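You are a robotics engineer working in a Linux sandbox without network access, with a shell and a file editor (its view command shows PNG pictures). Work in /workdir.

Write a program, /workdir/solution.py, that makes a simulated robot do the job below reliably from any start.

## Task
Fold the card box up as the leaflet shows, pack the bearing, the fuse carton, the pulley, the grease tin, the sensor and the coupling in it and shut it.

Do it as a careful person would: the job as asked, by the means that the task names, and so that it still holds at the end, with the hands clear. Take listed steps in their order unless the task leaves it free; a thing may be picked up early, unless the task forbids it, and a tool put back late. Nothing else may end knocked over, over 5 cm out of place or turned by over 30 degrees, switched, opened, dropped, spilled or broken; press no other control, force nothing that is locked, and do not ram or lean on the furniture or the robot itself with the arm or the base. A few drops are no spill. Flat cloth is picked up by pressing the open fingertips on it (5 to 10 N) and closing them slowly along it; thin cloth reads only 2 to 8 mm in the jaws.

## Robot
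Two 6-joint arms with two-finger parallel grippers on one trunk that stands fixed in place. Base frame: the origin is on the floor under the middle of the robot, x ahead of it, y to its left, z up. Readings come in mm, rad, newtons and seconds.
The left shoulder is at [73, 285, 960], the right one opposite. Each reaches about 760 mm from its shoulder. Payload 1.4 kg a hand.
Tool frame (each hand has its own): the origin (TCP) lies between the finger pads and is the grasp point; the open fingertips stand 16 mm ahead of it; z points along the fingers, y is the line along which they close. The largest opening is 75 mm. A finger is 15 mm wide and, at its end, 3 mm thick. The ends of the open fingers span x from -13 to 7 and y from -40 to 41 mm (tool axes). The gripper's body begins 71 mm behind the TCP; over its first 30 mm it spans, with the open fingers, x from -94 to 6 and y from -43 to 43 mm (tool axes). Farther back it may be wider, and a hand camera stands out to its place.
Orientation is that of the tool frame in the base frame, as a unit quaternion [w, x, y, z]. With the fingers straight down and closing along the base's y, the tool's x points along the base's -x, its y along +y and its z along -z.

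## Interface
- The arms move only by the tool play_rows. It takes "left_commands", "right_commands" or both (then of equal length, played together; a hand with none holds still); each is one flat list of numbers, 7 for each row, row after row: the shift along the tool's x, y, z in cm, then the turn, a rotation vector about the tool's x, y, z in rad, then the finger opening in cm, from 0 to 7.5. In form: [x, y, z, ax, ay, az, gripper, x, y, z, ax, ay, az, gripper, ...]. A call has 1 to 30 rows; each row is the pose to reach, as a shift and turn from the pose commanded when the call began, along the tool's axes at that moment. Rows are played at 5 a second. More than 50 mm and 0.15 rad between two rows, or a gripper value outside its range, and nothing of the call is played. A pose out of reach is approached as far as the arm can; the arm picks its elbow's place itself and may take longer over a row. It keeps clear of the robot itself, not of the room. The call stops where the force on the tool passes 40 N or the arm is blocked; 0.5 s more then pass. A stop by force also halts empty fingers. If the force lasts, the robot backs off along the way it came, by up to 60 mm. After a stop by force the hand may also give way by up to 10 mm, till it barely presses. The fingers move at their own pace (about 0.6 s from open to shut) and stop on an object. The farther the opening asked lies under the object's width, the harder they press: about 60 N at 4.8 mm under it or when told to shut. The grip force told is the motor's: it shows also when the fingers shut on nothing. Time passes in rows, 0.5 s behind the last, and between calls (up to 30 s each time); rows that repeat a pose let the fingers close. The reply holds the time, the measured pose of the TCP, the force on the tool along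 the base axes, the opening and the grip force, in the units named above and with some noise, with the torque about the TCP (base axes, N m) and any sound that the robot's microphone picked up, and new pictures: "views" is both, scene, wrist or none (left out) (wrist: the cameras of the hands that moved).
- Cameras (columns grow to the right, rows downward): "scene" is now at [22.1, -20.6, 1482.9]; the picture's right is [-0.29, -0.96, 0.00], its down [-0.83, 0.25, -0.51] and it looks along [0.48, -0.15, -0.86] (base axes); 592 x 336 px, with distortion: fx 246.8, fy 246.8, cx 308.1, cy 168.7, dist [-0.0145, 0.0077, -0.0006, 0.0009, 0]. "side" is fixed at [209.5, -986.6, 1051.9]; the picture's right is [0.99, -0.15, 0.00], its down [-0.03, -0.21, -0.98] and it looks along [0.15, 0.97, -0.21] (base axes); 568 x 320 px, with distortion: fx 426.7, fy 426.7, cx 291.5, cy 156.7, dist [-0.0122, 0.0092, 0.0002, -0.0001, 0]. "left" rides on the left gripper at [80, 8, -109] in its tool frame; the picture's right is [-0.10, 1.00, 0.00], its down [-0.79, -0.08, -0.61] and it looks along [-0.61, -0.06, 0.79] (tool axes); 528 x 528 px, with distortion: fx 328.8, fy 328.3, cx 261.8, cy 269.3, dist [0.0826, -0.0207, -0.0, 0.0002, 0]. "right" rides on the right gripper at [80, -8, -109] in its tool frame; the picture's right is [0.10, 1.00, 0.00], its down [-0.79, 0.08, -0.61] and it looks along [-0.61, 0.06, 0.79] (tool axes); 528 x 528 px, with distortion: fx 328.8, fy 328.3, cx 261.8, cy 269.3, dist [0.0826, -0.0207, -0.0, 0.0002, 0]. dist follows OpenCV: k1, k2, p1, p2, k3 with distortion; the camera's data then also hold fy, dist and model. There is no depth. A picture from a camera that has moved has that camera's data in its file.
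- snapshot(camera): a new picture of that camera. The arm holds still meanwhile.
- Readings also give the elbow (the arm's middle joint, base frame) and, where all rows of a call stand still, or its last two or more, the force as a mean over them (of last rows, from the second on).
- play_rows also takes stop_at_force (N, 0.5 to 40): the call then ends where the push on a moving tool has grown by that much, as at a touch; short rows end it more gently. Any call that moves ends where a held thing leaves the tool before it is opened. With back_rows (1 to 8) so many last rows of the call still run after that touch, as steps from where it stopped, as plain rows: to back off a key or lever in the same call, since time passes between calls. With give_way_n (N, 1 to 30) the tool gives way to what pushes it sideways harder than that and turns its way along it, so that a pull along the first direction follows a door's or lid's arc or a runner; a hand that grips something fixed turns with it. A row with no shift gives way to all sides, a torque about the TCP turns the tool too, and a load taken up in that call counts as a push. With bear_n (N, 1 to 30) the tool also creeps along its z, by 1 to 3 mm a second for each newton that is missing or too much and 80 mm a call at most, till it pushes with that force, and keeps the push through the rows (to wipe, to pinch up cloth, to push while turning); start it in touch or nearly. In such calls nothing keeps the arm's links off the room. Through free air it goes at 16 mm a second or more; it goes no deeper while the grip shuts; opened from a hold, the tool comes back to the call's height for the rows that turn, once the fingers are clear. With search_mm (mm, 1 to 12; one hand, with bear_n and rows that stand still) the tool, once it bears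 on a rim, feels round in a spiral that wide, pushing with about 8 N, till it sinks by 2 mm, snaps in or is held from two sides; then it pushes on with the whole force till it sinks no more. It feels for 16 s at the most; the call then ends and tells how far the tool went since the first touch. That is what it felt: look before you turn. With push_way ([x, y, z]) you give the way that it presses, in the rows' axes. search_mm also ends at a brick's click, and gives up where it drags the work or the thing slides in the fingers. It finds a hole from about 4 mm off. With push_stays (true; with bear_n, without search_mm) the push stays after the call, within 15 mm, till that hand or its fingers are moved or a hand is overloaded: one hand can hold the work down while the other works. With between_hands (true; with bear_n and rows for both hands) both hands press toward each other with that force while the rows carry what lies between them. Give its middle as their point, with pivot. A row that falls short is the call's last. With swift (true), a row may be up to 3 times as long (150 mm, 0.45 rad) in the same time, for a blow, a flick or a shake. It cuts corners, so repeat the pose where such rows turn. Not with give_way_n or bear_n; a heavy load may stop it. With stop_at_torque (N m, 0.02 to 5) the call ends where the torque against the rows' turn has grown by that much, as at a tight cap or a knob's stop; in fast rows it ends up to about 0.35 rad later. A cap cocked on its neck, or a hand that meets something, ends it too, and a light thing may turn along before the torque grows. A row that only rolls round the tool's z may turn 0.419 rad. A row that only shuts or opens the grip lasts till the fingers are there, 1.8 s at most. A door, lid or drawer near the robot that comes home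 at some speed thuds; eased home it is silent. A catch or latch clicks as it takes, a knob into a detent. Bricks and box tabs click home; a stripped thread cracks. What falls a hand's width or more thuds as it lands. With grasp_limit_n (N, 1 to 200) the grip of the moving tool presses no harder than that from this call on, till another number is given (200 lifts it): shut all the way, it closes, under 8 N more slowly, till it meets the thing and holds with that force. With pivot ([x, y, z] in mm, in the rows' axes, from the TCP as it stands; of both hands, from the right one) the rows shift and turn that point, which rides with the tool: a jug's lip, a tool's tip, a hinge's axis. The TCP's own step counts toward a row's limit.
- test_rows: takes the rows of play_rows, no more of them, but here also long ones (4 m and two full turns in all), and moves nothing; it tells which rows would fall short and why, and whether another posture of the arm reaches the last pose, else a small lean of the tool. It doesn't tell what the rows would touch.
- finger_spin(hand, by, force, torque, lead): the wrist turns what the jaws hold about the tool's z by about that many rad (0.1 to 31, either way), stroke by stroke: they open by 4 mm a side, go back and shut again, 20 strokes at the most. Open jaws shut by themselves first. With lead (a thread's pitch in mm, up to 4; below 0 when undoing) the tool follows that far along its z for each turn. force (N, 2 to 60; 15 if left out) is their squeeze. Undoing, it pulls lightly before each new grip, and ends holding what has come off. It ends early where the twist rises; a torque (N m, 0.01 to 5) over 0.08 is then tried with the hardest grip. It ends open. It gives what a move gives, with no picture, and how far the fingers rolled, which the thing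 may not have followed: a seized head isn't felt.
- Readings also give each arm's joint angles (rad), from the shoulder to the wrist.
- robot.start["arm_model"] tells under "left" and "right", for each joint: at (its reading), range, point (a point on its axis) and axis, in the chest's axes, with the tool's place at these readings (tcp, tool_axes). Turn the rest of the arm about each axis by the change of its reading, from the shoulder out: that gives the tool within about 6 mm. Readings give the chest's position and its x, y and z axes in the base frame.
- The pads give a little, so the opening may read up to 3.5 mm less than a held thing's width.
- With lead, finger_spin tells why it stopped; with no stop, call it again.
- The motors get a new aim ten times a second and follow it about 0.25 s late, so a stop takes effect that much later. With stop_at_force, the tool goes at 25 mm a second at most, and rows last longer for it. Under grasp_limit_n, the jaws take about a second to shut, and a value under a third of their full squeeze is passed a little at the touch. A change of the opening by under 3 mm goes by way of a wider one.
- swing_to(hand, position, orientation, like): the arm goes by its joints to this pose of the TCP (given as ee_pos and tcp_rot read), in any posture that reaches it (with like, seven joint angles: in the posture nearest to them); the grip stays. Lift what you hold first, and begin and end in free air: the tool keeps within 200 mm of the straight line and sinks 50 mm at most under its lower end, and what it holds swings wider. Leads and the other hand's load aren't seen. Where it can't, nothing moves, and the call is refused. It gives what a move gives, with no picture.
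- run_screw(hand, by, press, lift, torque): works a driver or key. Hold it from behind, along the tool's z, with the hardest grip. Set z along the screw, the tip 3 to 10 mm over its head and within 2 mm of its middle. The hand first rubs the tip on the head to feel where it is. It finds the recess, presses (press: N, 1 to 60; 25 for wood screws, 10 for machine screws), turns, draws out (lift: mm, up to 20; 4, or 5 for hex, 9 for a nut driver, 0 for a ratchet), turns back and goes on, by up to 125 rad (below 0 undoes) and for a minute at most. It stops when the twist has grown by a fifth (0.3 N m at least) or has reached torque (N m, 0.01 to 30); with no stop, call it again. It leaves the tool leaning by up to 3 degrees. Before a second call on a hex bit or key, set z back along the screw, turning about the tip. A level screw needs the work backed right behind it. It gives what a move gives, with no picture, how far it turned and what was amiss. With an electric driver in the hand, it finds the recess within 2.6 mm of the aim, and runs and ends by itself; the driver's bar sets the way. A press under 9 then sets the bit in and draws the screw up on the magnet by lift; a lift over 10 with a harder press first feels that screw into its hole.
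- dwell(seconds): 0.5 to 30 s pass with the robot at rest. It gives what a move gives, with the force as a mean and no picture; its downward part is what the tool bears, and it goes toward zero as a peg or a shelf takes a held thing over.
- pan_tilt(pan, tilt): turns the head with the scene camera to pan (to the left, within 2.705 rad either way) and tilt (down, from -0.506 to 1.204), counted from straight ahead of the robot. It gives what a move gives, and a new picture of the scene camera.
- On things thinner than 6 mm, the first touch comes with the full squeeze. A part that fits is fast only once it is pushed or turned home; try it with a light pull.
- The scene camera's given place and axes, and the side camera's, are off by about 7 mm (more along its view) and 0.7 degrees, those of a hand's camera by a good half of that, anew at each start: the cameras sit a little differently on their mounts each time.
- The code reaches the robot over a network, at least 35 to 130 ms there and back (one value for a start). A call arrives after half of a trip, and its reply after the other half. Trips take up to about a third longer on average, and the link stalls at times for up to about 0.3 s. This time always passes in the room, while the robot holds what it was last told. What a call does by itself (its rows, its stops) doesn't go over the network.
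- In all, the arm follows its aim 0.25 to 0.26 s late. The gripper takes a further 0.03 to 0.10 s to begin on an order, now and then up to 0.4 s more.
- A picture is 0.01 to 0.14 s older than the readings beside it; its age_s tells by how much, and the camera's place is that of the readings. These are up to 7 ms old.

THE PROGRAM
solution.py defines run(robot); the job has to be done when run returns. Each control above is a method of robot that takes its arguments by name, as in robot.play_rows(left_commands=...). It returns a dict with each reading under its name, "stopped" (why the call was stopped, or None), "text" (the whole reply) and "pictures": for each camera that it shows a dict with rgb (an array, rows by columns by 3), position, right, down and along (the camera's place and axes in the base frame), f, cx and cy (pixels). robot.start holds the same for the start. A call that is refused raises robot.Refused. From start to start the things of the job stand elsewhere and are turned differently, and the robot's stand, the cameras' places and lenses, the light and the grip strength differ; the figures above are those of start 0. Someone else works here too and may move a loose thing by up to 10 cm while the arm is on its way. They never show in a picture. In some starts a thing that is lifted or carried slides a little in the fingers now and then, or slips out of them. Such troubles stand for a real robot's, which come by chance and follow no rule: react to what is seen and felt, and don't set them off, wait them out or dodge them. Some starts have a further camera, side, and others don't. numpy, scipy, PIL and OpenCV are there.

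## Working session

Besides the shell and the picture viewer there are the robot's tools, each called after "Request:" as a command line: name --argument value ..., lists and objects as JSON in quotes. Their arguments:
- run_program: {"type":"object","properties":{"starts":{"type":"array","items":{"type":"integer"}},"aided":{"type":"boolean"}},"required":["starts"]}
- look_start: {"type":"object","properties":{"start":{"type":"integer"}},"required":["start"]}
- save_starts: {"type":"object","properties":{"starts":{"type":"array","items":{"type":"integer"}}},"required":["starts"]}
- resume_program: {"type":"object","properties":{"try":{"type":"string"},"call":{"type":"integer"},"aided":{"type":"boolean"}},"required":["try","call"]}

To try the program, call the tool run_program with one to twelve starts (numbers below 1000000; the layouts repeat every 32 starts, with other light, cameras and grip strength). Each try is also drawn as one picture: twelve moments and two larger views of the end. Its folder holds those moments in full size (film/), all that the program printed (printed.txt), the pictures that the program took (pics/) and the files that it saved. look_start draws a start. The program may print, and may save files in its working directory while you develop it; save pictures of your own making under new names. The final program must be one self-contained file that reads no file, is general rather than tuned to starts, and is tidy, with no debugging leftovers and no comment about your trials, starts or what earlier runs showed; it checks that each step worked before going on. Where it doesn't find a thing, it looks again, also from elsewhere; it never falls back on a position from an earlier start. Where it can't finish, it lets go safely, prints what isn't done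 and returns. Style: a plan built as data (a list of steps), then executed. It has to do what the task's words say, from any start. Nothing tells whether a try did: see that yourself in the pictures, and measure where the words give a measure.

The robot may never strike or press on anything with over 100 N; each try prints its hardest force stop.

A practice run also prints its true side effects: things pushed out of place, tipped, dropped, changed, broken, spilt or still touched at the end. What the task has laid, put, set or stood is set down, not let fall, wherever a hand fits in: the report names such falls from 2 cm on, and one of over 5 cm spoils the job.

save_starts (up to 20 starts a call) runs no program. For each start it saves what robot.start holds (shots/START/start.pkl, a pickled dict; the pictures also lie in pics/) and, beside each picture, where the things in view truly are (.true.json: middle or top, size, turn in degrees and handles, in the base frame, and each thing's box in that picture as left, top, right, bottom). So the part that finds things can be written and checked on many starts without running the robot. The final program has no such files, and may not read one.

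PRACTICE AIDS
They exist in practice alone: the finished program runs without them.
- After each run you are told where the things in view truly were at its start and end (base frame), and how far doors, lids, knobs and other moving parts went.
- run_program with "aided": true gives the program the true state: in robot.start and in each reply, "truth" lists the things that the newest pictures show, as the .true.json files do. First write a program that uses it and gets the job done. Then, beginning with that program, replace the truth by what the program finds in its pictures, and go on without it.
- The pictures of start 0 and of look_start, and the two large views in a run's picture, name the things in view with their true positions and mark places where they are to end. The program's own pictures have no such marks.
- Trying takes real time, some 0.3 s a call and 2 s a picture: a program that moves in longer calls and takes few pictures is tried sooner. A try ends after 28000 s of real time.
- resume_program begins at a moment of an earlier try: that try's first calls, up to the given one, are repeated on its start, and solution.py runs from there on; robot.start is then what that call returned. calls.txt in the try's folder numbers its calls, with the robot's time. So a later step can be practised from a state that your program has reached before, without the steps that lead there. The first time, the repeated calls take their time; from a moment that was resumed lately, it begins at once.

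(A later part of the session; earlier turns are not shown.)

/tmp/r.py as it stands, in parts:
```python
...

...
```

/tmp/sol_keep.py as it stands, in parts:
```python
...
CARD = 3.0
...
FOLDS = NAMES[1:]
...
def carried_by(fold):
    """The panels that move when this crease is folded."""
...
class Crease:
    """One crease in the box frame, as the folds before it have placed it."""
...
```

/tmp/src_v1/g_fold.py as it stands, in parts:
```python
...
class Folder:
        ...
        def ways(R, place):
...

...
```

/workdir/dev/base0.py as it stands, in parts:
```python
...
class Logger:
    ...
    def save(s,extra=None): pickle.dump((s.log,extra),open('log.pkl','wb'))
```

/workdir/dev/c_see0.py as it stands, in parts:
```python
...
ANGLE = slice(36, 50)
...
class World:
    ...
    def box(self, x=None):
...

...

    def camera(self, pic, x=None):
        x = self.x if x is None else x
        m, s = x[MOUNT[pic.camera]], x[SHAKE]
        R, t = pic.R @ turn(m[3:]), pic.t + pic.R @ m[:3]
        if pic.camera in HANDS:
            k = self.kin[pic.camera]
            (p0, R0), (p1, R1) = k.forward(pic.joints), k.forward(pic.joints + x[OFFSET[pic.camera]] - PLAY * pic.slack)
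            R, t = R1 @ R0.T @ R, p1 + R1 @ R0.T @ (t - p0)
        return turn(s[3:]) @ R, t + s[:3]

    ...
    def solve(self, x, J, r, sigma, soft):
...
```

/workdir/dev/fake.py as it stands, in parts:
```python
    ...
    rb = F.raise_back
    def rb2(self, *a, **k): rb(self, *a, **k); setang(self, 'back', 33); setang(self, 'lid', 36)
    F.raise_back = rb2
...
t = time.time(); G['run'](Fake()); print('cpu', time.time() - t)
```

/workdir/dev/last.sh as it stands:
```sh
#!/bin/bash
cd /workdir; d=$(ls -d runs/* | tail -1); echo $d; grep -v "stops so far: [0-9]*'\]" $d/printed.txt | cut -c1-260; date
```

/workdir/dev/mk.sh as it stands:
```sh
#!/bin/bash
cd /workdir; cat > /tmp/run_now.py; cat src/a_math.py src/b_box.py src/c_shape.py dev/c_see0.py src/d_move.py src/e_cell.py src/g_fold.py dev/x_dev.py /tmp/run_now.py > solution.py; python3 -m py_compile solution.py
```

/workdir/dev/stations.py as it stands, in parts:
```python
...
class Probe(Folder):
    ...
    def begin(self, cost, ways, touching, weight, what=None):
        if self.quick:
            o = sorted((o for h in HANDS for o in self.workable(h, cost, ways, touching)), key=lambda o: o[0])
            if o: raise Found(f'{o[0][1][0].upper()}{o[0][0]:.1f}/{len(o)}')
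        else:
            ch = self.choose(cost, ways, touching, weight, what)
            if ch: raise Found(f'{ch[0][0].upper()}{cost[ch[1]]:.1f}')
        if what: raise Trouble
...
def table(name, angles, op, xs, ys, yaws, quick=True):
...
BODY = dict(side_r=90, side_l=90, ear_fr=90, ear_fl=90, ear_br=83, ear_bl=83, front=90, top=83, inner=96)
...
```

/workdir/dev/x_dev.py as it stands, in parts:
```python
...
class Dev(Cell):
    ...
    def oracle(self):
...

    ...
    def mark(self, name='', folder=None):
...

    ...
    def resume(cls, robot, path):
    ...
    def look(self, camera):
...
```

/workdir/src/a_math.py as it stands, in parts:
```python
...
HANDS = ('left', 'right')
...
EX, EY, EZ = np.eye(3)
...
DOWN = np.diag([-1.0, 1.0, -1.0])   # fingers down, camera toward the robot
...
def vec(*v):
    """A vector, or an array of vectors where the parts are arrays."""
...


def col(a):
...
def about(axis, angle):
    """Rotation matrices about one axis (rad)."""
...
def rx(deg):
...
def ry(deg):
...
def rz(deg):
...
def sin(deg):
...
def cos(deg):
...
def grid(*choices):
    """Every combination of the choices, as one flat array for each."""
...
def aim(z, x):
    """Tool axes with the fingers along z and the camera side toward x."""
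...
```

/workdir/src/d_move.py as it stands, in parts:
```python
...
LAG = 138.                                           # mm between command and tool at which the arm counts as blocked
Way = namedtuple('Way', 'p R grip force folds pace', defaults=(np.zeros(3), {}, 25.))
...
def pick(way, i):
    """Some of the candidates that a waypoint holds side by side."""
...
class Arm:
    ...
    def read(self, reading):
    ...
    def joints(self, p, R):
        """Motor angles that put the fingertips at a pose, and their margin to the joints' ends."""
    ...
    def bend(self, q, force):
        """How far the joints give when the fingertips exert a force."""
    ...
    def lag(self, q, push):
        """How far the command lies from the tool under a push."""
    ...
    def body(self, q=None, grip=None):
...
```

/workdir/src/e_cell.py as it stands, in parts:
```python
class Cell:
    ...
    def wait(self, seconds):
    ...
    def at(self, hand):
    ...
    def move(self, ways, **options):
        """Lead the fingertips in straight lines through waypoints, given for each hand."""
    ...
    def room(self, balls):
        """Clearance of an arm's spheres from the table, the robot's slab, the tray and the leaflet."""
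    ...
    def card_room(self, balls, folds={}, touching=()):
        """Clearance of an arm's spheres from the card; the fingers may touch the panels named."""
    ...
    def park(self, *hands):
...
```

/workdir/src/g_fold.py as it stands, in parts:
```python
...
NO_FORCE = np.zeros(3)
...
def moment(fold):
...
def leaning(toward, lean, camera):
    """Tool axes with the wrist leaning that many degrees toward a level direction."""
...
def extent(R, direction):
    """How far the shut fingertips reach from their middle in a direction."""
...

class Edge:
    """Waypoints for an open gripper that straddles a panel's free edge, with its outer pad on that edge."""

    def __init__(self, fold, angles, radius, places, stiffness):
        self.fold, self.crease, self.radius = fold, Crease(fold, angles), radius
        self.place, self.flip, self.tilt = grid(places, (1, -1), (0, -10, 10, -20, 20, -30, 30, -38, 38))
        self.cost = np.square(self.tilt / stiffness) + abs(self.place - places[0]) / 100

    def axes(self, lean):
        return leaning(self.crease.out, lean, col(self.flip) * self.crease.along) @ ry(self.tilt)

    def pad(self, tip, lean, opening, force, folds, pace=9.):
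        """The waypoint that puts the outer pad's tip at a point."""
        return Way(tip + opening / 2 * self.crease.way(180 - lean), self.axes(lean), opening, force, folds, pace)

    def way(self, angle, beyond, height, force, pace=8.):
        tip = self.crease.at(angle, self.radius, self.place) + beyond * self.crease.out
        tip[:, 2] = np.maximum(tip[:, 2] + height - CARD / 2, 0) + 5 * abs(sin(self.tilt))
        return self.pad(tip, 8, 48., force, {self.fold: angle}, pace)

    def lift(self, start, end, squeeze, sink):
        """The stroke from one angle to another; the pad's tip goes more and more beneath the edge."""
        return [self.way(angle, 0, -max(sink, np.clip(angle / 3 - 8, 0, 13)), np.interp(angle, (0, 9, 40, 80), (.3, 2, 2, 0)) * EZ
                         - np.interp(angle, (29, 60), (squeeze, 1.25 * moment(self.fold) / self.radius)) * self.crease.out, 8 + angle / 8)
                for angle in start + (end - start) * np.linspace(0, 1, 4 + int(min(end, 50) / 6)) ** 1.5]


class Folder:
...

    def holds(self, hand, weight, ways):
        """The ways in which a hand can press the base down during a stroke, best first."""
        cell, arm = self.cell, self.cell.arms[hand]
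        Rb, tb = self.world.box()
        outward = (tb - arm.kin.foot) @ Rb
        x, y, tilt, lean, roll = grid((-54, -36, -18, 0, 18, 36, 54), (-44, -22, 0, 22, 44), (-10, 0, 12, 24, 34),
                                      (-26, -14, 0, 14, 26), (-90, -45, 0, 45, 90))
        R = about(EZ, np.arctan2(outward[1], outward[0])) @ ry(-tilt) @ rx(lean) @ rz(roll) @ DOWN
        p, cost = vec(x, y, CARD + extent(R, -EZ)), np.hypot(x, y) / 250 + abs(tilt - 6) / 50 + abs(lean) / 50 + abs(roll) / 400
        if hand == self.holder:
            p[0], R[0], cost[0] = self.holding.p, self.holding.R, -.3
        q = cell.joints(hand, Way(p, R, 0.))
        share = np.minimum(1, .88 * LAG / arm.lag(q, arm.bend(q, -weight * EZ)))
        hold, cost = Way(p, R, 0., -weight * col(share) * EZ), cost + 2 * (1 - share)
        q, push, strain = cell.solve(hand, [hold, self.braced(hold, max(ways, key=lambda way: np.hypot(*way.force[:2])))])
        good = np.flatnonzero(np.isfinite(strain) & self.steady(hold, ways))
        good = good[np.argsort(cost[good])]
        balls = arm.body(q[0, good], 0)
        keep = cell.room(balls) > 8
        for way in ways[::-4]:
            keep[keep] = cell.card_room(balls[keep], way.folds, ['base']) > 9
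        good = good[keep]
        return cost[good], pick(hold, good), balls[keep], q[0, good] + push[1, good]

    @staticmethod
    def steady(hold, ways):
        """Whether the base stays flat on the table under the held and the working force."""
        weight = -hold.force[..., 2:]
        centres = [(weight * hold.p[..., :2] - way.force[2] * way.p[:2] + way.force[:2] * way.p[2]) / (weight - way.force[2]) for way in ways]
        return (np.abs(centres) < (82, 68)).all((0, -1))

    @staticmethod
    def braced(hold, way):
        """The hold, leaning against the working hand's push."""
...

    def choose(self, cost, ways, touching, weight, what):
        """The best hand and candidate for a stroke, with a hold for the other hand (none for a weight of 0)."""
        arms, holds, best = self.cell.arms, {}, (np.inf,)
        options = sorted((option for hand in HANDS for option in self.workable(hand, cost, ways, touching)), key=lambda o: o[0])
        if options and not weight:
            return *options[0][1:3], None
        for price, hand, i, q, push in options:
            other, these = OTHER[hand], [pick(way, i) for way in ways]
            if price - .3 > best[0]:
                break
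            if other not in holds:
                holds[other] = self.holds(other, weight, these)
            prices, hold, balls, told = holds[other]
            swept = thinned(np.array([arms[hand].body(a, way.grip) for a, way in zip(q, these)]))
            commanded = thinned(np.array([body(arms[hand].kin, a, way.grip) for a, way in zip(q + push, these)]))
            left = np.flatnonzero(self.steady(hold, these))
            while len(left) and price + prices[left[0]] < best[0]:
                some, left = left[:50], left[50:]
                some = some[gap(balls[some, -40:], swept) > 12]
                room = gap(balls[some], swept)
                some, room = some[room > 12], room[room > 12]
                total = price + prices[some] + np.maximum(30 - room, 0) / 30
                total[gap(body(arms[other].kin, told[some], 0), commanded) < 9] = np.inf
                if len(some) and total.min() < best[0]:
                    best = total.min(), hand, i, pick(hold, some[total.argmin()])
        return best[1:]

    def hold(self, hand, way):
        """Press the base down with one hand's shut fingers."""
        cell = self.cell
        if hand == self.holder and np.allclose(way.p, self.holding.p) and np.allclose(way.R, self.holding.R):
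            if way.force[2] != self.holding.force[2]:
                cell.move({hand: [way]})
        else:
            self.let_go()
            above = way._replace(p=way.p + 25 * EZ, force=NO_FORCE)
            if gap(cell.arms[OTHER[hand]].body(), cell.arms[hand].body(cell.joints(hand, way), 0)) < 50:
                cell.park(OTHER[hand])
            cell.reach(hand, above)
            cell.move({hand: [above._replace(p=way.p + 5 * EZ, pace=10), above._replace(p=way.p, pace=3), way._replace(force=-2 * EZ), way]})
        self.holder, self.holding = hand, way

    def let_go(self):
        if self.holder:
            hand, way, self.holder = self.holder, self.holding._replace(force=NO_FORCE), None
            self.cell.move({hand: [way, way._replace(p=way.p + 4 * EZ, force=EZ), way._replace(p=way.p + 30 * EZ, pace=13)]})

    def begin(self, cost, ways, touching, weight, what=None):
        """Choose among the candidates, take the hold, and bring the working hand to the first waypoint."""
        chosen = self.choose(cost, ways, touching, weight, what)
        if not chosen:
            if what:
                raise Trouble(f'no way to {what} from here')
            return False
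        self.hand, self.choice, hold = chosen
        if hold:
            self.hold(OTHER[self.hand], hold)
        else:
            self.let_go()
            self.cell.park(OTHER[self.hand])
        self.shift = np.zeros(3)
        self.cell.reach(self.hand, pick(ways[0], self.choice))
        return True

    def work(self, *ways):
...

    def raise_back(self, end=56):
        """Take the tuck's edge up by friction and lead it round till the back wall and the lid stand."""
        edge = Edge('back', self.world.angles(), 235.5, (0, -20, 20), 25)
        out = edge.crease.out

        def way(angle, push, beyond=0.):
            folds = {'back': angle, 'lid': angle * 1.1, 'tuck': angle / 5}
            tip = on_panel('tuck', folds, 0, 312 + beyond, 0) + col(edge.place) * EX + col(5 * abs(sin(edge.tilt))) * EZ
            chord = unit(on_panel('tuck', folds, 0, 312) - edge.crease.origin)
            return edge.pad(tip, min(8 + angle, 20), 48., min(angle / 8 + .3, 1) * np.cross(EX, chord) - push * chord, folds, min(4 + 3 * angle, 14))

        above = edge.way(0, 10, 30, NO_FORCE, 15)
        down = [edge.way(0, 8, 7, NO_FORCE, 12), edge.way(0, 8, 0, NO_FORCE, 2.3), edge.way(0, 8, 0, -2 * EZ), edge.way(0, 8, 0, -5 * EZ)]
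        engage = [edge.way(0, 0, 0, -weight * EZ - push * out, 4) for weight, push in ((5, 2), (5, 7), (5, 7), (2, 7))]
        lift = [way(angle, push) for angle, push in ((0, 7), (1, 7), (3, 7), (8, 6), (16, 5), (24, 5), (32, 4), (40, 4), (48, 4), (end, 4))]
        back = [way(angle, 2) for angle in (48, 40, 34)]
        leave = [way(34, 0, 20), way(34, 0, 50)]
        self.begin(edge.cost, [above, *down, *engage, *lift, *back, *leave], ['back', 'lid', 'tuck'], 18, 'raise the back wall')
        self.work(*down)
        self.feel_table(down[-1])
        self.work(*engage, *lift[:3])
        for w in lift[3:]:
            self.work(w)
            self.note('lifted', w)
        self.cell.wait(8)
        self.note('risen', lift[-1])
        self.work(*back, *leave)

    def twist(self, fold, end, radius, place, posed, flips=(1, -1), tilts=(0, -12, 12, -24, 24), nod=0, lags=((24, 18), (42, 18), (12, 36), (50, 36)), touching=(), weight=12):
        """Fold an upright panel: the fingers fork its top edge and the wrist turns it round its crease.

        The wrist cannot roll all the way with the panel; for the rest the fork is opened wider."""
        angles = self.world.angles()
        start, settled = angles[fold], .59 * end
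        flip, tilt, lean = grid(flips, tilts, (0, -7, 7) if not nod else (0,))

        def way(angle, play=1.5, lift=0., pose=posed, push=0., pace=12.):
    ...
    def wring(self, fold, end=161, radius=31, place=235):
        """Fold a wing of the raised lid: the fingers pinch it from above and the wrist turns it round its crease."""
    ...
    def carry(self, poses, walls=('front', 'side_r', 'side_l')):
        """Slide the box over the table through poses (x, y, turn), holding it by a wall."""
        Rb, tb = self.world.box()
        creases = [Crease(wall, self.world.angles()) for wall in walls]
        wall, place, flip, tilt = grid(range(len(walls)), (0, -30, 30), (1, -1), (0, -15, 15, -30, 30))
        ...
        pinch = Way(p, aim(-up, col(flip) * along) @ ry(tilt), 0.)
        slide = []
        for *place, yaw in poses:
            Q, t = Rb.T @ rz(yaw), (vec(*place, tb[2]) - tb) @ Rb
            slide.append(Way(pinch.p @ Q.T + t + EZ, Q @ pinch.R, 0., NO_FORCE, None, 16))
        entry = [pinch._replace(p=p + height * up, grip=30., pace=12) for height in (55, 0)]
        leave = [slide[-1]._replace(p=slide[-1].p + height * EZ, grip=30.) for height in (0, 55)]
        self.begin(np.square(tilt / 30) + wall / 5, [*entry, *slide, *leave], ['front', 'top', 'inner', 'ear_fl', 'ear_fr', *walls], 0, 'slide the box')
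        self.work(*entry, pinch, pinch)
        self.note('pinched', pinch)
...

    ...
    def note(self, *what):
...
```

```bash
cd /workdir; python3 - <<'E'
s = open('src/g_fold.py').read()
a = s.index('    def raise_back'); b = s.index('    def twist')
s = s[:a] + '''    def raise_back(self, tip=15):
        """Tip the box by its front wall, put the other hand's fingers under the lid, and push the back wall up."""
        crease = Crease('back', self.world.angles())
        side, lean, swing = grid((1, -1), (50, 44, 56), (0, 12, 24, -10))
        R = leaning(vec(side * cos(swing), sin(swing), 0), lean, -EY)

        def way(angle, radius, place, share, pace=12.):
            return Way(crease.at(angle, radius, side * place), R, 0., share * moment('back') / radius * crease.way(angle + 90),
                       {'back': np.clip(angle + 12, 32, 90), 'lid': angle / 6}, pace)

        under = way(7, 82, 92, 0, 10)
        entry = [under._replace(p=under.p + vec(side * 52, 0, height), pace=15) for height in (50, 0)]
        arc = [way(*row) for row in ((20, 80, 90, .4), (35, 76, 87, .6), (50, 72, 84, .8), (65, 68, 82, 1), (78, 65, 80, 1), (88, 63, 80, 1.2))]
        back = [way(65, 66, 82, .4), way(40, 70, 86, 0)]
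        leave = back[-1]._replace(p=back[-1].p - 75 * R[..., 2], pace=15)
        self.begin(abs(lean - 50) / 30 + abs(swing - 6) / 50, [*entry, under, *arc, *back, leave], ['back', 'lid', 'wing_r', 'wing_l'],
                   partial(self.pinches, ['front']), 'raise the back wall')
        pivot, hold = vec(0, -78, 0), self.holding
        self.cell.move({self.holder: [hold._replace(p=pivot + rx(tip) @ (hold.p - pivot), R=rx(tip) @ hold.R, force=-2 * EZ)]})
        self.cell.look('scene'); self.note('tipped', under)
        self.cell.move({self.hand: [pick(way, self.choice) for way in (*entry, under)]})
        self.note('under', under)
        self.work(under, *arc[:3])
        self.note('rising', arc[2])
        self.work(*arc[3:])
        self.cell.wait(8)
        self.note('risen', arc[-1])
        self.work(*back, leave)
        self.world.assume(back=53, lid=10)

''' + s[b:]
a = s.index('    def holds'); b = s.index('    @staticmethod\n    def steady')
s = s[:a] + '''    def presses(self, weight, hand):
        """Ways for a hand's shut fingers to press the base down, and what each costs."""
        arm = self.cell.arms[hand]
        Rb, tb = self.world.box()
        outward = (tb - arm.kin.foot) @ Rb
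        x, y, tilt, lean, roll = grid((-54, -36, -18, 0, 18, 36, 54), (-44, -22, 0, 22, 44), (-10, 0, 12, 24, 34),
                                      (-26, -14, 0, 14, 26), (-90, -45, 0, 45, 90))
        R = about(EZ, np.arctan2(outward[1], outward[0])) @ ry(-tilt) @ rx(lean) @ rz(roll) @ DOWN
        p, cost = vec(x, y, CARD + extent(R, -EZ)), np.hypot(x, y) / 250 + abs(tilt - 6) / 50 + abs(lean) / 50 + abs(roll) / 400
        if hand == self.holder and not pinching(self.holding):
            p[0], R[0], cost[0] = self.holding.p, self.holding.R, -.3
        q = self.cell.joints(hand, Way(p, R, 0.))
        share = np.minimum(1, .88 * LAG / arm.lag(q, arm.bend(q, -weight * EZ)))
        return cost + 2 * (1 - share), Way(p, R, 0., -weight * col(share) * EZ), ['base']

    def pinches(self, walls, hand=None):
        """Ways to pinch one of the walls from above, and what each costs."""
        angles = self.world.angles()
        wall, place, flip, tilt = grid(range(len(walls)), (0, -25, 25, -45, 45), (1, -1), (0, -15, 15, -28, 28, -40, 40))
        middle, along, up = (np.array(part)[wall.astype(int)] for part in zip(*[
            (crease.at(angles[name], 30, 0) + 3.4 * EY * (name == 'front'), crease.along, crease.way(angles[name]))
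            for name in walls for crease in [Crease(name, angles)]]))
        pinch = Way(middle + col(place) * along, aim(-up, col(flip) * along) @ ry(tilt), 0., -5 * EZ + 0 * up)
        return np.square(tilt / 30) + abs(place) / 150 + wall / 5, pinch, [*walls, *carried_by('front'), 'ear_fl', 'ear_fr']

    def holds(self, hand, kind, ways):
        """The holds of a kind that a hand can keep during a stroke, best first."""
        cell, (cost, hold, touching) = self.cell, kind(hand)
        q, push, strain = cell.solve(hand, [hold, self.braced(hold, max(ways, key=lambda way: np.hypot(*way.force[:2])))])
        good = np.flatnonzero(np.isfinite(strain) & self.steady(hold, ways))
        good = good[np.argsort(cost[good])]
        balls = cell.arms[hand].body(q[0, good], 30 * pinching(hold))
        keep = cell.room(balls) > 8
        for way in ways[::-4]:
            keep[keep] = cell.card_room(balls[keep], way.folds, touching) > 9
        good = good[keep]
        return cost[good], pick(hold, good), balls[keep], q[0, good] + push[1, good]

''' + s[b:]
s = s.replace("return (np.abs(centres) < (82, 68)).all((0, -1))", "return (np.abs(centres) < (82, 68)).all((0, -1)) | pinching(hold)")
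s = s.replace("""class Edge:""", '''def pinching(hold):
    """Whether a hold pinches a wall, rather than pressing on the base."""
    return bool((hold.p[..., 2] > 20).all())


class Edge:''')
s = s.replace("""    def choose(self, cost, ways, touching, weight, what):
        \"\"\"The best hand and candidate for a stroke, with a hold for the other hand (none for a weight of 0).\"\"\"""", """    def choose(self, cost, ways, touching, kind, what):
        \"\"\"The best hand and candidate for a stroke, with a hold of the given kind, if any, for the other hand.\"\"\"""")
s = s.replace("if options and not weight:", "if options and not kind:").replace("self.holds(other, weight, these)", "self.holds(other, kind, these)")
s = s.replace("""            above = way._replace(p=way.p + 25 * EZ, force=NO_FORCE)
""", """            above = way._replace(p=way.p + (50 if pinching(way) else 25) * EZ, grip=30. * pinching(way), force=NO_FORCE)
""")
s = s.replace("""            cell.move({hand: [above._replace(p=way.p + 5 * EZ, pace=10), above._replace(p=way.p, pace=3), way._replace(force=-2 * EZ), way]})
""", """            if pinching(way):
                cell.move({hand: [above._replace(p=way.p, pace=12), *[way._replace(force=NO_FORCE)] * 3, way]})
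            else:
                cell.move({hand: [above._replace(p=way.p + 5 * EZ, pace=10), above._replace(p=way.p, pace=3), way._replace(force=-2 * EZ), way]})
""")
s = s.replace("""            self.cell.move({hand: [way, way._replace(p=way.p + 4 * EZ, force=EZ), way._replace(p=way.p + 30 * EZ, pace=13)]})
""", """            free = way._replace(grip=30. * pinching(way), pace=13)
            self.cell.move({hand: [way, free, free._replace(p=way.p + 4 * EZ, force=EZ), free._replace(p=way.p + (50 if pinching(way) else 30) * EZ)]})
""")
s = s.replace("""    def begin(self, cost, ways, touching, weight, what=None):
        \"\"\"Choose among the candidates, take the hold, and bring the working hand to the first waypoint.\"\"\"
        chosen = self.choose(cost, ways, touching, weight, what)""", """    def begin(self, cost, ways, touching, kind, what=None):
        \"\"\"Choose among the candidates, take the hold, and bring the working hand to the first waypoint.\"\"\"
        if kind and not callable(kind):
            kind = partial(self.presses, kind)
        chosen = self.choose(cost, ways, touching, kind, what)""")
a = s.index("        creases = [Crease(wall"); b = s.index("        slide = []\n        for *place, yaw in poses:\n            Q, t = Rb.T @ rz(yaw), (vec(*place, tb[2]) - tb) @ Rb\n            slide.append(Way(pinch")
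s = s[:a] + "        cost, pinch, touching = self.pinches(walls)\n        pinch = pinch._replace(force=NO_FORCE)\n" + s[b:]
s = s.replace("entry = [pinch._replace(p=p + height * up,", "entry = [pinch._replace(p=pinch.p + height * EZ,")
s = s.replace("self.begin(np.square(tilt / 30) + wall / 5, [*entry, *slide, *leave], ['front', 'top', 'inner', 'ear_fl', 'ear_fr', *walls], 0,", "self.begin(cost, [*entry, *slide, *leave], touching, 0,")
open('src/g_fold.py', 'w').write(s)
s = open('dev/c_see0.py').read()
s = s.replace("    def camera(self, pic, x=None):", """    def assume(self, **angles):
        for fold, angle in angles.items():
            self.x[ANGLE.start + FOLDS.index(fold)] = np.radians(angle)

    def camera(self, pic, x=None):""")
open('dev/c_see0.py', 'w').write(s)
s = open('dev/stations.py').read()
s = s.replace("        if self.quick:", "        if weight and not callable(weight): weight = partial(self.presses, weight)\n        if self.quick:")
open('dev/stations.py', 'w').write(s)
E
sed -i "s/setang(self, 'back', 33); setang(self, 'lid', 36)/setang(self, 'back', 53); setang(self, 'lid', 10)/" dev/fake.py
dev/mk.sh < /tmp/r.py
cat > /tmp/s.py <<'E'
exec(open('/workdir/dev/stations.py').read())
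table('back', BODY, lambda f: f.raise_back(), (340, 380, 420, 460), (110, 180), (-110, -90, -70, -45, -20, 0, 30, 60, 80), False)
E
time python3 /tmp/s.py
```

```text
back columns: yaw (-110, -90, -70, -45, -20, 0, 30, 60, 80)
  340 110:     R0.3     R0.3     L0.3        -        -        -        -        -        -
  340 180:     R0.3     R0.3     L0.3        -        -        -        -        -        -
  380 110:     R0.3     R0.3     L0.3     L0.3        -        -        -        -        -
  380 180:     R0.3        -     L0.3        -        -        -        -        -        -
  420 110:     R0.3        -     L0.3     L0.3        -        -        -        -        -
  420 180:     R0.3        -     L0.3        -        -        -        -        -        -
  460 110:     R0.3        -        -        -        -        -        -        -        -
  460 180:     R0.3        -        -        -        -        -        -        -        -
real	0m2.695s
user	0m2.557s
sys	0m0.152s
```

```bash
cd /workdir; cat > /tmp/r.py <<'E'
def glide(c, goal, n=4):
    a = vec(*c.world.x[[30, 31]], np.degrees(c.world.x[35]))
    return [a + t * (vec(*goal) - a) for t in np.linspace(0, 1, n + 1)[1:]]

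def run(robot):
    c, f = Dev.resume(robot, '/workdir/runs/040_start30/state_204.pkl'); c.mute = ('ear_fr', 'ear_fl', 'side_l', 'side_r', 'front', 'top', 'inner', 'ear_br', 'ear_bl')
    f.carry(glide(c, (390, 120, -100), 2)); c.oracle()
    f.raise_back(); f.let_go(); c.park(*HANDS); c.look('scene'); c.oracle(); c.mark('back', f)
    f.carry(glide(c, (470, 140, 60), 12)); c.park(*HANDS); c.look('scene'); c.oracle(); c.mark('dragged', f); print([t['name'] for t in c.truth])
    for name in 'wing_r', 'wing_l':
        f.wring(name); c.oracle(); c.mark(name, f)
    f.let_go(); c.park(*HANDS); c.look('scene'); c.mark('wings', f)
E
dev/mk.sh < /tmp/r.py && timeout 500 python3 -u dev/fake.py 30 | cut -c1-200 | grep -v '^ '
```

```text
> slide the box: left cost 0.00 p [-25 -91  32] z [   0    1 -100] x [-100    7    0] 0.1s
> raise the back wall: right cost 0.32 p [ 92 158  11] z [-83   0 -56] x [   0 -100    0] hold [ 25 -73  31] [   0    1 -100] [-100    0    0] -5 0.1s
MARK 222 back t 35.8 {}
> slide the box: left cost 0.25 p [ 14 -65  32] z [ 25   7 -97] x [-94 -22 -26] 0.1s
MARK 229 dragged t 55.0 {}
[]
> fold the wing_r: left cost 0.20 p [106 133 150] z [-20 -18 -96] x [-55  83  -4] hold [-54  22   4] [ 20  -5 -98] [-52  84 -15] -16 0.8s
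MARK 237 wing_r t 76.2 {}
> fold the wing_l: left cost 0.47 p [-106  133  150] z [ 12 -29 -95] x [ 57  80 -17] hold [-36 -22   5] [ 44  15 -89] [-89  21 -41] -16 0.7s
MARK 246 wing_l t 97.8 {}
MARK 250 wings t 107.3 {}
cpu 3.1047685146331787
```

Request:
resume_program --try "040_start30" --call 204 --aided true

```text
start 30: the program crashed; ended at 815 s after 25 calls; force stops 0; side effects: none; picture: runs/046_start30/film.png
truly, at the start (base frame, mm): card box middle [422.0, 59.0, 741.0], turned -92.0 degrees; bearing middle [550.0, -186.0, 752.0], turned 177.0 degrees; card box inside top [424.0, 59.0, 743.0], turned -92.0 degrees; fuse carton middle [461.0, -174.0, 753.0], turned 168.0 degrees; pulley middle [539.0, -265.0, 754.0], turned 172.0 degrees; grease tin middle [450.0, -253.0, 753.0], turned -176.0 degrees; sensor middle [524.0, -344.0, 753.0], turned 175.0 degrees; coupling middle [439.0, -332.0, 755.0], turned 172.0 degrees; card box inner wall middle [265.0, 65.0, 741.0], turned to 0.0 degrees (shut 90.0, open 0.0); card box wall top middle [293.0, 64.0, 741.0], turned to -0.0 degrees (shut 90.0, open 0.0); card box front wall middle [321.0, 63.0, 741.0], turned to -0.0 degrees (shut 90.0, open 0.0); card box right front ear middle [316.0, -53.0, 741.0], turned to -0.0 degrees (shut 90.0, open 0.0); card box right side middle [418.0, -57.0, 741.0], turned to 0.0 degrees (shut 90.0, open 0.0); card box left front ear middle [323.0, 179.0, 741.0], turned to -0.0 degrees (shut 90.0, open 0.0); spares tray middle [495.0, -259.0, 746.0], turned 172.0 degrees; card box left side middle [426.0, 176.0, 741.0], turned to 0.0 degrees (shut 90.0, open 0.0)
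truly, at the end (base frame, mm): card box middle [475.0, 153.0, 741.0], turned 62.0 degrees; bearing middle [550.0, -186.0, 752.0], turned 177.0 degrees; card box inside top [474.0, 154.0, 743.0], turned 62.0 degrees; fuse carton middle [461.0, -174.0, 753.0], turned 168.0 degrees; pulley middle [539.0, -265.0, 754.0], turned 172.0 degrees; grease tin middle [450.0, -253.0, 753.0], turned -176.0 degrees; sensor middle [524.0, -344.0, 753.0], turned 175.0 degrees; coupling middle [439.0, -332.0, 755.0], turned 172.0 degrees; card box right lid wing middle [347.0, 340.0, 745.0], turned to 0.4 degrees (shut 90.0, open 0.0); card box lid flap middle [220.0, 288.0, 746.0], turned to -0.1 degrees (shut 90.0, open 0.0); card box lid middle [301.0, 245.0, 745.0], turned to -1.8 degrees (shut 90.0, open 0.0); card box right back ear middle [437.0, 246.0, 766.0], turned to 83.2 degrees (shut 90.0, open 0.0); spares tray middle [495.0, -259.0, 746.0], turned 172.0 degrees; card box back wall middle [385.0, 201.0, 743.0], turned to 2.6 degrees (shut 90.0, open 0.0); card box leaflet middle [532.0, 645.0, 873.0], turned -103.0 degrees; card box left lid wing middle [249.0, 153.0, 745.0], turned to 0.1 degrees (shut 90.0, open 0.0)
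truly, parts that move: card box inner wall turns from 90 (shut) to 0 (open) degrees: 0 at the start, 0 to 0 on the way, 0 at the end; card box wall top turns from 90 (shut) to 0 (open) degrees: -0 at the start, -0 to 83 on the way, 81.7 at the end; card box front wall turns from 90 (shut) to 0 (open) degrees: -0 at the start, -0 to 89.6 on the way, 89.5 at the end; card box right front ear turns from 90 (shut) to 0 (open) degrees: -0 at the start, -0 to -0 on the way, -0 at the end; card box right side turns from 90 (shut) to 0 (open) degrees: 0 at the start, 0 to 90.3 on the way, 90 at the end; card box left front ear turns from 90 (shut) to 0 (open) degrees: -0 at the start, -0 to -0 on the way, -0 at the end; card box left side turns from 90 (shut) to 0 (open) degrees: 0 at the start, 0 to 90.6 on the way, 90 at the end; card box left back ear turns from 90 (shut) to 0 (open) degrees: 82.9 at the start, 82.8 to 83.3 on the way, 83.2 at the end

 206 pinched left at [ -0.4 -75.7  31.1] err [-0.4 -2.3 -0.4] felt [ 0.1 -0.1  0.8] w 8.9 {} box [430, 89, 742] -90 0
 207 slid left at [ -52.4 -108.1   31.6] err [-1.9 -0.1 -0.9] felt [ 0.2  0.  -0.2] w 8.9 {} box [396, 131, 742] -98 0
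> raise the back wall: right cost 0.32 p [ 92 158  11] z [-83   0 -56] x [   0 -100    0] hold [ 25 -73  31] [   0    1 -100] [-100    0    0] -5 0.1s
 213 tipped right at [143.1 156.9  62.1] err [51.1 -1.  50.6] felt [-0.1  0.2  0.3] w 0.0 {back: -2} box [390, 133, 761] -98 15
 214 under right at [ 91.2 157.8  12. ] err [-0.8 -0.1  0.5] felt [ 0.  -0.  -0.2] w 0.0 {back: -2} box [390, 133, 761] -98 15
 215 rising right at [ 76.3 113.1  60.3] err [-7.7 -9.7  3.6] felt [ 1.9 -0.8  2.1] w 0.0 {back: 3} box [399, 137, 743] -96 1
 217 risen right at [79.9 48.9 57.7] err [ -0.1 -29.8  -6.8] felt [ 0.3 -0.2  0.3] w 0.0 {back: 3} box [401, 135, 743] -97 1
MARK 222 back t 795.0 {} box [400, 135, 741] -97 0
> slide the box: left cost 0.25 p [ 15 -65  32] z [ 25   7 -97] x [-94 -22 -26] 0.1s
 224 pinched left at [  1.8 -74.2  30.4] err [ 1.8 -0.9 -1.1] felt [-0.2 -0.2  1.3] w 8.9 {back: 3} box [399, 135, 741] -97 0
 226 slid left at [ -1.2 142.7  33.1] err [-0.8  0.6  0.5] felt [-0.  -0.7  2.5] w 8.9 {back: 3, lid: -2} box [475, 154, 743] 62 1
MARK 229 dragged t 815.2 {back: 3, lid: -2} box [475, 153, 741] 62 0
['card box', 'bearing', 'card box inside', 'fuse carton', 'pulley', 'grease tin', 'sensor', 'coupling', 'card box right lid wing', 'card box lid flap', 'card box lid', 'card box right back ear', 'spares tray', 'card box back wall', 'card box leaflet', 'card box left lid wing']
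left {'ik1': 3, 'ik5': 9} ok 0 holds False
right {'ik0': 12} ok 0 holds False
Traceback (most recent call last):
  File "solution.py", line 1423, in run
    f.wring(name); c.oracle(); c.mark(name, f)
    ~~~~~~~^^^^^^
  File "solution.py", line 1258, in wring
    self.begin(abs(tilt - 20) / 30 + ahead / 100, [*entry, *arc, *leave], [fold, 'lid', 'tuck'], 16, f'fold the {fold}')
    ~~~~~~~~~~^^^^^^^^^^^^^^^^^^^^^^^^^^^^^^^^^^^^^^^^^^^^^^^^^^^^^^^^^^^^^^^^^^^^^^^^^^^^^^^^^^^^^^^^^^^^^^^^^^^^^^^^^^
  File "solution.py", line 985, in begin
    raise Trouble(f'no way to {what} from here')
<run_path>.Trouble: no way to fold the wing_r from here
```

```bash
cd /workdir; dev/last.sh | cut -c1-200 | head -16
```

```text
runs/046_start30
> slide the box: left cost 0.00 p [-25 -91  32] z [   0    1 -100] x [-100    7    0] 0.1s
 206 pinched left at [ -0.4 -75.7  31.1] err [-0.4 -2.3 -0.4] felt [ 0.1 -0.1  0.8] w 8.9 {} box [430, 89, 742] -90 0
 207 slid left at [ -52.4 -108.1   31.6] err [-1.9 -0.1 -0.9] felt [ 0.2  0.  -0.2] w 8.9 {} box [396, 131, 742] -98 0
> raise the back wall: right cost 0.32 p [ 92 158  11] z [-83   0 -56] x [   0 -100    0] hold [ 25 -73  31] [   0    1 -100] [-100    0    0] -5 0.1s
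 213 tipped right at [143.1 156.9  62.1] err [51.1 -1.  50.6] felt [-0.1  0.2  0.3] w 0.0 {back: -2} box [390, 133, 761] -98 15
 214 under right at [ 91.2 157.8  12. ] err [-0.8 -0.1  0.5] felt [ 0.  -0.  -0.2] w 0.0 {back: -2} box [390, 133, 761] -98 15
 215 rising right at [ 76.3 113.1  60.3] err [-7.7 -9.7  3.6] felt [ 1.9 -0.8  2.1] w 0.0 {back: 3} box [399, 137, 743] -96 1
 217 risen right at [79.9 48.9 57.7] err [ -0.1 -29.8  -6.8] felt [ 0.3 -0.2  0.3] w 0.0 {back: 3} box [401, 135, 743] -97 1
MARK 222 back t 795.0 {} box [400, 135, 741] -97 0
> slide the box: left cost 0.25 p [ 15 -65  32] z [ 25   7 -97] x [-94 -22 -26] 0.1s
 224 pinched left at [  1.8 -74.2  30.4] err [ 1.8 -0.9 -1.1] felt [-0.2 -0.2  1.3] w 8.9 {back: 3} box [399, 135, 741] -97 0
 226 slid left at [ -1.2 142.7  33.1] err [-0.8  0.6  0.5] felt [-0.  -0.7  2.5] w 8.9 {back: 3, lid: -2} box [475, 154, 743] 62 1
MARK 229 dragged t 815.2 {back: 3, lid: -2} box [475, 153, 741] 62 0
['card box', 'bearing', 'card box inside', 'fuse carton', 'pulley', 'grease tin', 'sensor', 'coupling', 'card box right lid wing', 'card box lid flap', 'card box lid', 'card box right back ear', 'spar
left {'ik1': 3, 'ik5': 9} ok 0 holds False
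```

```bash
cd /workdir; ls runs/046_start30 runs/046_start30/film; python3 - <<'E'
from PIL import Image
import glob
fs=sorted(glob.glob('/workdir/runs/046_start30/film/*.png'))
fs=['/workdir/runs/046_start30/p213_scene.png']+[fs[i] for i in (5,6,7)]
W=Image.new('RGB',(1200,800))
for k,f in enumerate(fs):
    m=Image.open(f); print(f,m.size); s=m.width/592
    W.paste(m.crop((int(200*s),int(80*s),int(425*s),int(230*s))).resize((600,400),Image.LANCZOS),(k%2*600,k//2*400))
W.save('/tmp/m.png')
E
```

```text
runs/046_start30:
calls.txt
film
film.png
p213_scene.pkl
p213_scene.png
p222_scene.pkl
p222_scene.png
p229_scene.pkl
p229_scene.png
pics
printed.txt
solution.py
state_222.pkl
state_229.pkl

runs/046_start30/film:
00_749s.png
01_749s.png
02_749s.png
03_749s.png
04_768s.png
05_768s.png
06_795s.png
07_795s.png
08_815s.png
09_815s.png
10_815s.png
11_815s.png
/workdir/runs/046_start30/p213_scene.png (592, 336)
/workdir/runs/046_start30/film/05_768s.png (640, 400)
/workdir/runs/046_start30/film/06_795s.png (640, 400)
/workdir/runs/046_start30/film/07_795s.png (640, 400)
```

View /tmp/m.png

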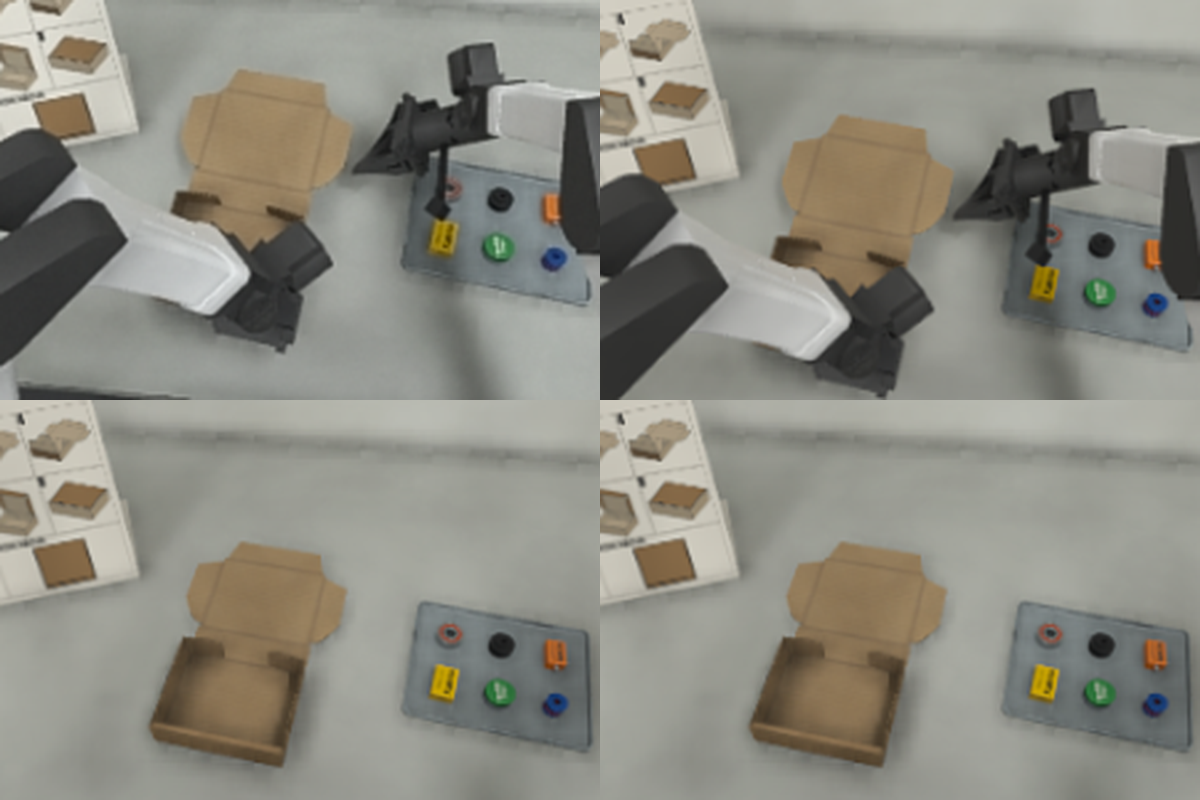

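```bash
cd /workdir; python3 - <<'E'
s = open('src/g_fold.py').read()
a = s.index('    def raise_back'); b = s.index('    def twist')
s = s[:a] + '''    def raise_back(self, tip=13):
        """Tip the box by its front wall, pinch a wing with the other hand, and carry the lid up round the back crease."""
        crease, pivot = Crease('back', self.world.angles()), vec(0, -78, 0)
        side, slope, swing, flip = grid((1, -1), (30, 38, 22), (0, 15, 30, 45), (1, -1))
        out = vec(side * cos(slope), 0, sin(slope))
        R = aim(-out * col(cos(swing)) - EY * col(sin(swing)), col(flip) * EY)
        p = vec(side * 88, 205, CARD / 2) + 15 * out

        def way(angle, share):
            Q = rx(angle)
            return Way(crease.origin + (p - crease.origin) @ Q.T, Q @ R, 0., share * moment('back') / 49 * crease.way(angle + 90), {'back': angle}, 14)

        def tipped(way):
            return way._replace(p=pivot + (way.p - pivot) @ rx(tip).T, R=rx(tip) @ way.R)

        entry = [tipped(Way(p + vec(side * beyond, 0, height), R, grip, NO_FORCE, {'back': 24}, 12))
                 for beyond, height, grip in ((45, 35, 50.), (45, -12, 50.), (0, -12, 50.), (0, -4, 0.), (0, -4, 0.))]
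        arc = [way(*row) for row in ((26, .4), (42, .6), (58, .8), (74, .9), (88, 1.2))]
        back = [way(70, .4), way(53, 0)]
        leave = [back[-1]._replace(p=back[-1].p - beyond * back[-1].R[..., 2], grip=30.) for beyond in (0, 60)]
        self.begin(abs(slope - 30) / 30 + abs(swing - 15) / 60, [*entry[:3], *arc, *leave], ['back', 'lid', 'wing_r', 'wing_l'],
                   partial(self.pinches, ['front']), 'raise the back wall')
        self.cell.move({self.holder: [tipped(self.holding)._replace(force=-2 * EZ)]})
        self.cell.move({self.hand: [pick(way, self.choice) for way in entry]})
        self.note('pinched', entry[-1])
        self.work(*arc[:3])
        self.note('rising', arc[2])
        self.work(*arc[3:])
        self.cell.wait(8)
        self.note('risen', arc[-1])
        self.work(*back, *leave)
        self.world.assume(back=53, lid=0)

''' + s[b:]
open('src/g_fold.py', 'w').write(s)
E
dev/mk.sh < /tmp/r.py; python3 /tmp/s.py;  timeout 500 python3 -u dev/fake.py 30 | cut -c1-200 | grep -v '^ '
```

```text
back columns: yaw (-110, -90, -70, -45, -20, 0, 30, 60, 80)
  340 110:     R0.0        -     L0.0        -        -        -        -        -        -
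  340 180:     R0.0     R0.5        -        -        -        -        -        -        -
  380 110:     R0.0     R0.5     L0.0     L0.2        -        -        -        -        -
  380 180:     R0.0        -        -     L0.5        -        -        -        -        -
  420 110:     R0.0        -        -     L0.2     L0.5        -        -        -        -
  420 180:     R0.0        -        -     L0.3     L0.5        -        -        -        -
  460 110:     R0.5        -        -     L0.0     L0.0        -        -        -        -
  460 180:     R0.2        -        -        -     L0.2        -        -        -        -
> slide the box: left cost 0.00 p [-25 -91  32] z [   0    1 -100] x [-100    7    0] 0.1s
left {'ik0': 48} ok 0 holds False
right {'ik0': 42, 'ik1': 3, 'ik7': 3} ok 0 holds False
Traceback (most recent call last):
  File "/workdir/dev/fake.py", line 42, in <module>
    t = time.time(); G['run'](Fake()); print('cpu', time.time() - t)
                     ~~~~~~~~^^^^^^^^
  File "/workdir/solution.py", line 1423, in run
    f.raise_back(); f.let_go(); c.park(*HANDS); c.look('scene'); c.oracle(); c.mark('back', f)
    ~~~~~~~~~~~~^^
  File "/workdir/dev/fake.py", line 34, in rb2
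    def rb2(self, *a, **k): rb(self, *a, **k); setang(self, 'back', 53); setang(self, 'lid', 10)
                            ~~^^^^^^^^^^^^^^^
  File "/workdir/solution.py", line 1198, in raise_back
    self.begin(abs(slope - 30) / 30 + abs(swing - 15) / 60, [*entry[:3], *arc, *leave], ['back', 'lid', 'wing_r', 'wing_l'],
    ~~~~~~~~~~^^^^^^^^^^^^^^^^^^^^^^^^^^^^^^^^^^^^^^^^^^^^^^^^^^^^^^^^^^^^^^^^^^^^^^^^^^^^^^^^^^^^^^^^^^^^^^^^^^^^^^^^^^^^^^
               partial(self.pinches, ['front']), 'raise the back wall')
               ^^^^^^^^^^^^^^^^^^^^^^^^^^^^^^^^^^^^^^^^^^^^^^^^^^^^^^^^
  File "/workdir/solution.py", line 985, in begin
    raise Trouble(f'no way to {what} from here')
<run_path>.Trouble: no way to raise the back wall from here
```

```bash
cd /workdir; sed -i 's/p = vec(side \* 88, 205, CARD/p = vec(side * 88, 198, CARD/' src/g_fold.py; dev/mk.sh < /tmp/r.py; cat > /tmp/s.py <<'E'
exec(open('/workdir/dev/stations.py').read())
for quick in True, False:
    table('back', BODY, lambda f: f.raise_back(), (360, 400, 440, 480), (120, 180), (-135, -120, -105, -90, -75, -60, -45, -30, -15, 0, 30, 60), quick)
E
time python3 /tmp/s.py
```

```text
back columns: yaw (-135, -120, -105, -90, -75, -60, -45, -30, -15, 0, 30, 60)
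  360 120:        -   R0.3/6   R0.3/3        -   L0.8/1   L0.9/1        -        -        -        -        -        -
  360 180:        -   R0.3/6   R0.4/3   R1.0/3        -   L0.5/1        -        -        -        -        -        -
  400 120:   R0.3/6   R0.3/6   R0.4/3        -        -   L0.4/3   L0.6/3        -        -        -        -        -
  400 180:   R0.4/6   R0.3/6   R0.4/3        -        -   L0.6/2   L0.9/3        -        -        -        -        -
  440 120:   R0.3/6   R0.3/6        -        -        -   L0.4/3   L0.5/6   L0.5/4   L0.5/2        -        -        -
  440 180:   R0.4/6   R0.4/7   R0.7/3        -        -        -   L0.4/3   L0.6/3   L0.6/2        -        -        -
  480 120:   R0.4/7   R0.4/3   R0.7/3        -        -        -   L0.3/6   L0.4/6   L0.5/5   L0.9/1        -        -
  480 180:   R0.4/9   R0.4/6   R1.1/1        -        -        -   L0.4/3   L0.5/6   L0.5/5   L0.8/1        -        -
back columns: yaw (-135, -120, -105, -90, -75, -60, -45, -30, -15, 0, 30, 60)
  360 120:        -     R0.0     R0.0        -     L0.3     L0.3        -        -        -        -        -        -
  360 180:        -     R0.0     R0.0     R0.2        -     L0.0        -        -        -        -        -        -
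  400 120:     R0.0     R0.0     R0.0        -        -     L0.0     L0.2        -        -        -        -        -
  400 180:     R0.0     R0.0     R0.0        -        -     L0.0     L0.5        -        -        -        -        -
  440 120:     R0.0     R0.0        -        -        -     L0.0     L0.0     L0.2     L0.2        -        -        -
  440 180:     R0.0     R0.0     R0.2        -        -        -        -        -     L0.2        -        -        -
  480 120:     R0.0     R0.0     R0.2        -        -        -     L0.0     L0.0     L0.2     L0.5        -        -
  480 180:     R0.0     R0.0     R0.5        -        -        -        -        -     L0.2     L0.5        -        -
real	0m11.069s
user	0m10.907s
sys	0m0.330s
```

```bash
cd /workdir; sed -i 's/(390, 120, -100), 2/(420, 140, -120), 3/' /tmp/r.py; dev/mk.sh < /tmp/r.py;  timeout 500 python3 -u dev/fake.py 30 | cut -c1-200 | grep -v '^ '
```

```text
> slide the box: left cost 0.00 p [-32 -74  32] z [   0    1 -100] x [-99  16   0] 0.1s
> raise the back wall: right cost 0.00 p [101 192  59] z [-84 -14 -53] x [ 22 -97  -9] hold [  0 -73  31] [   0    1 -100] [100   0   0] -5 0.2s
MARK 221 back t 38.9 {}
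> slide the box: left cost 0.25 p [ 17 -67  32] z [ 25   8 -97] x [-93 -25 -26] 0.1s
MARK 228 dragged t 58.6 {}
[]
> fold the wing_r: left cost 0.20 p [106 133 150] z [-20 -18 -96] x [-55  83  -4] hold [-54  22   4] [ 20  -5 -98] [-52  84 -15] -16 0.7s
MARK 236 wing_r t 79.8 {}
> fold the wing_l: left cost 0.47 p [-106  133  150] z [ 12 -29 -95] x [ 57  80 -17] hold [-36 -22   5] [ 44  15 -89] [-89  21 -41] -16 0.8s
MARK 245 wing_l t 101.4 {}
MARK 249 wings t 110.9 {}
cpu 3.358710527420044
```

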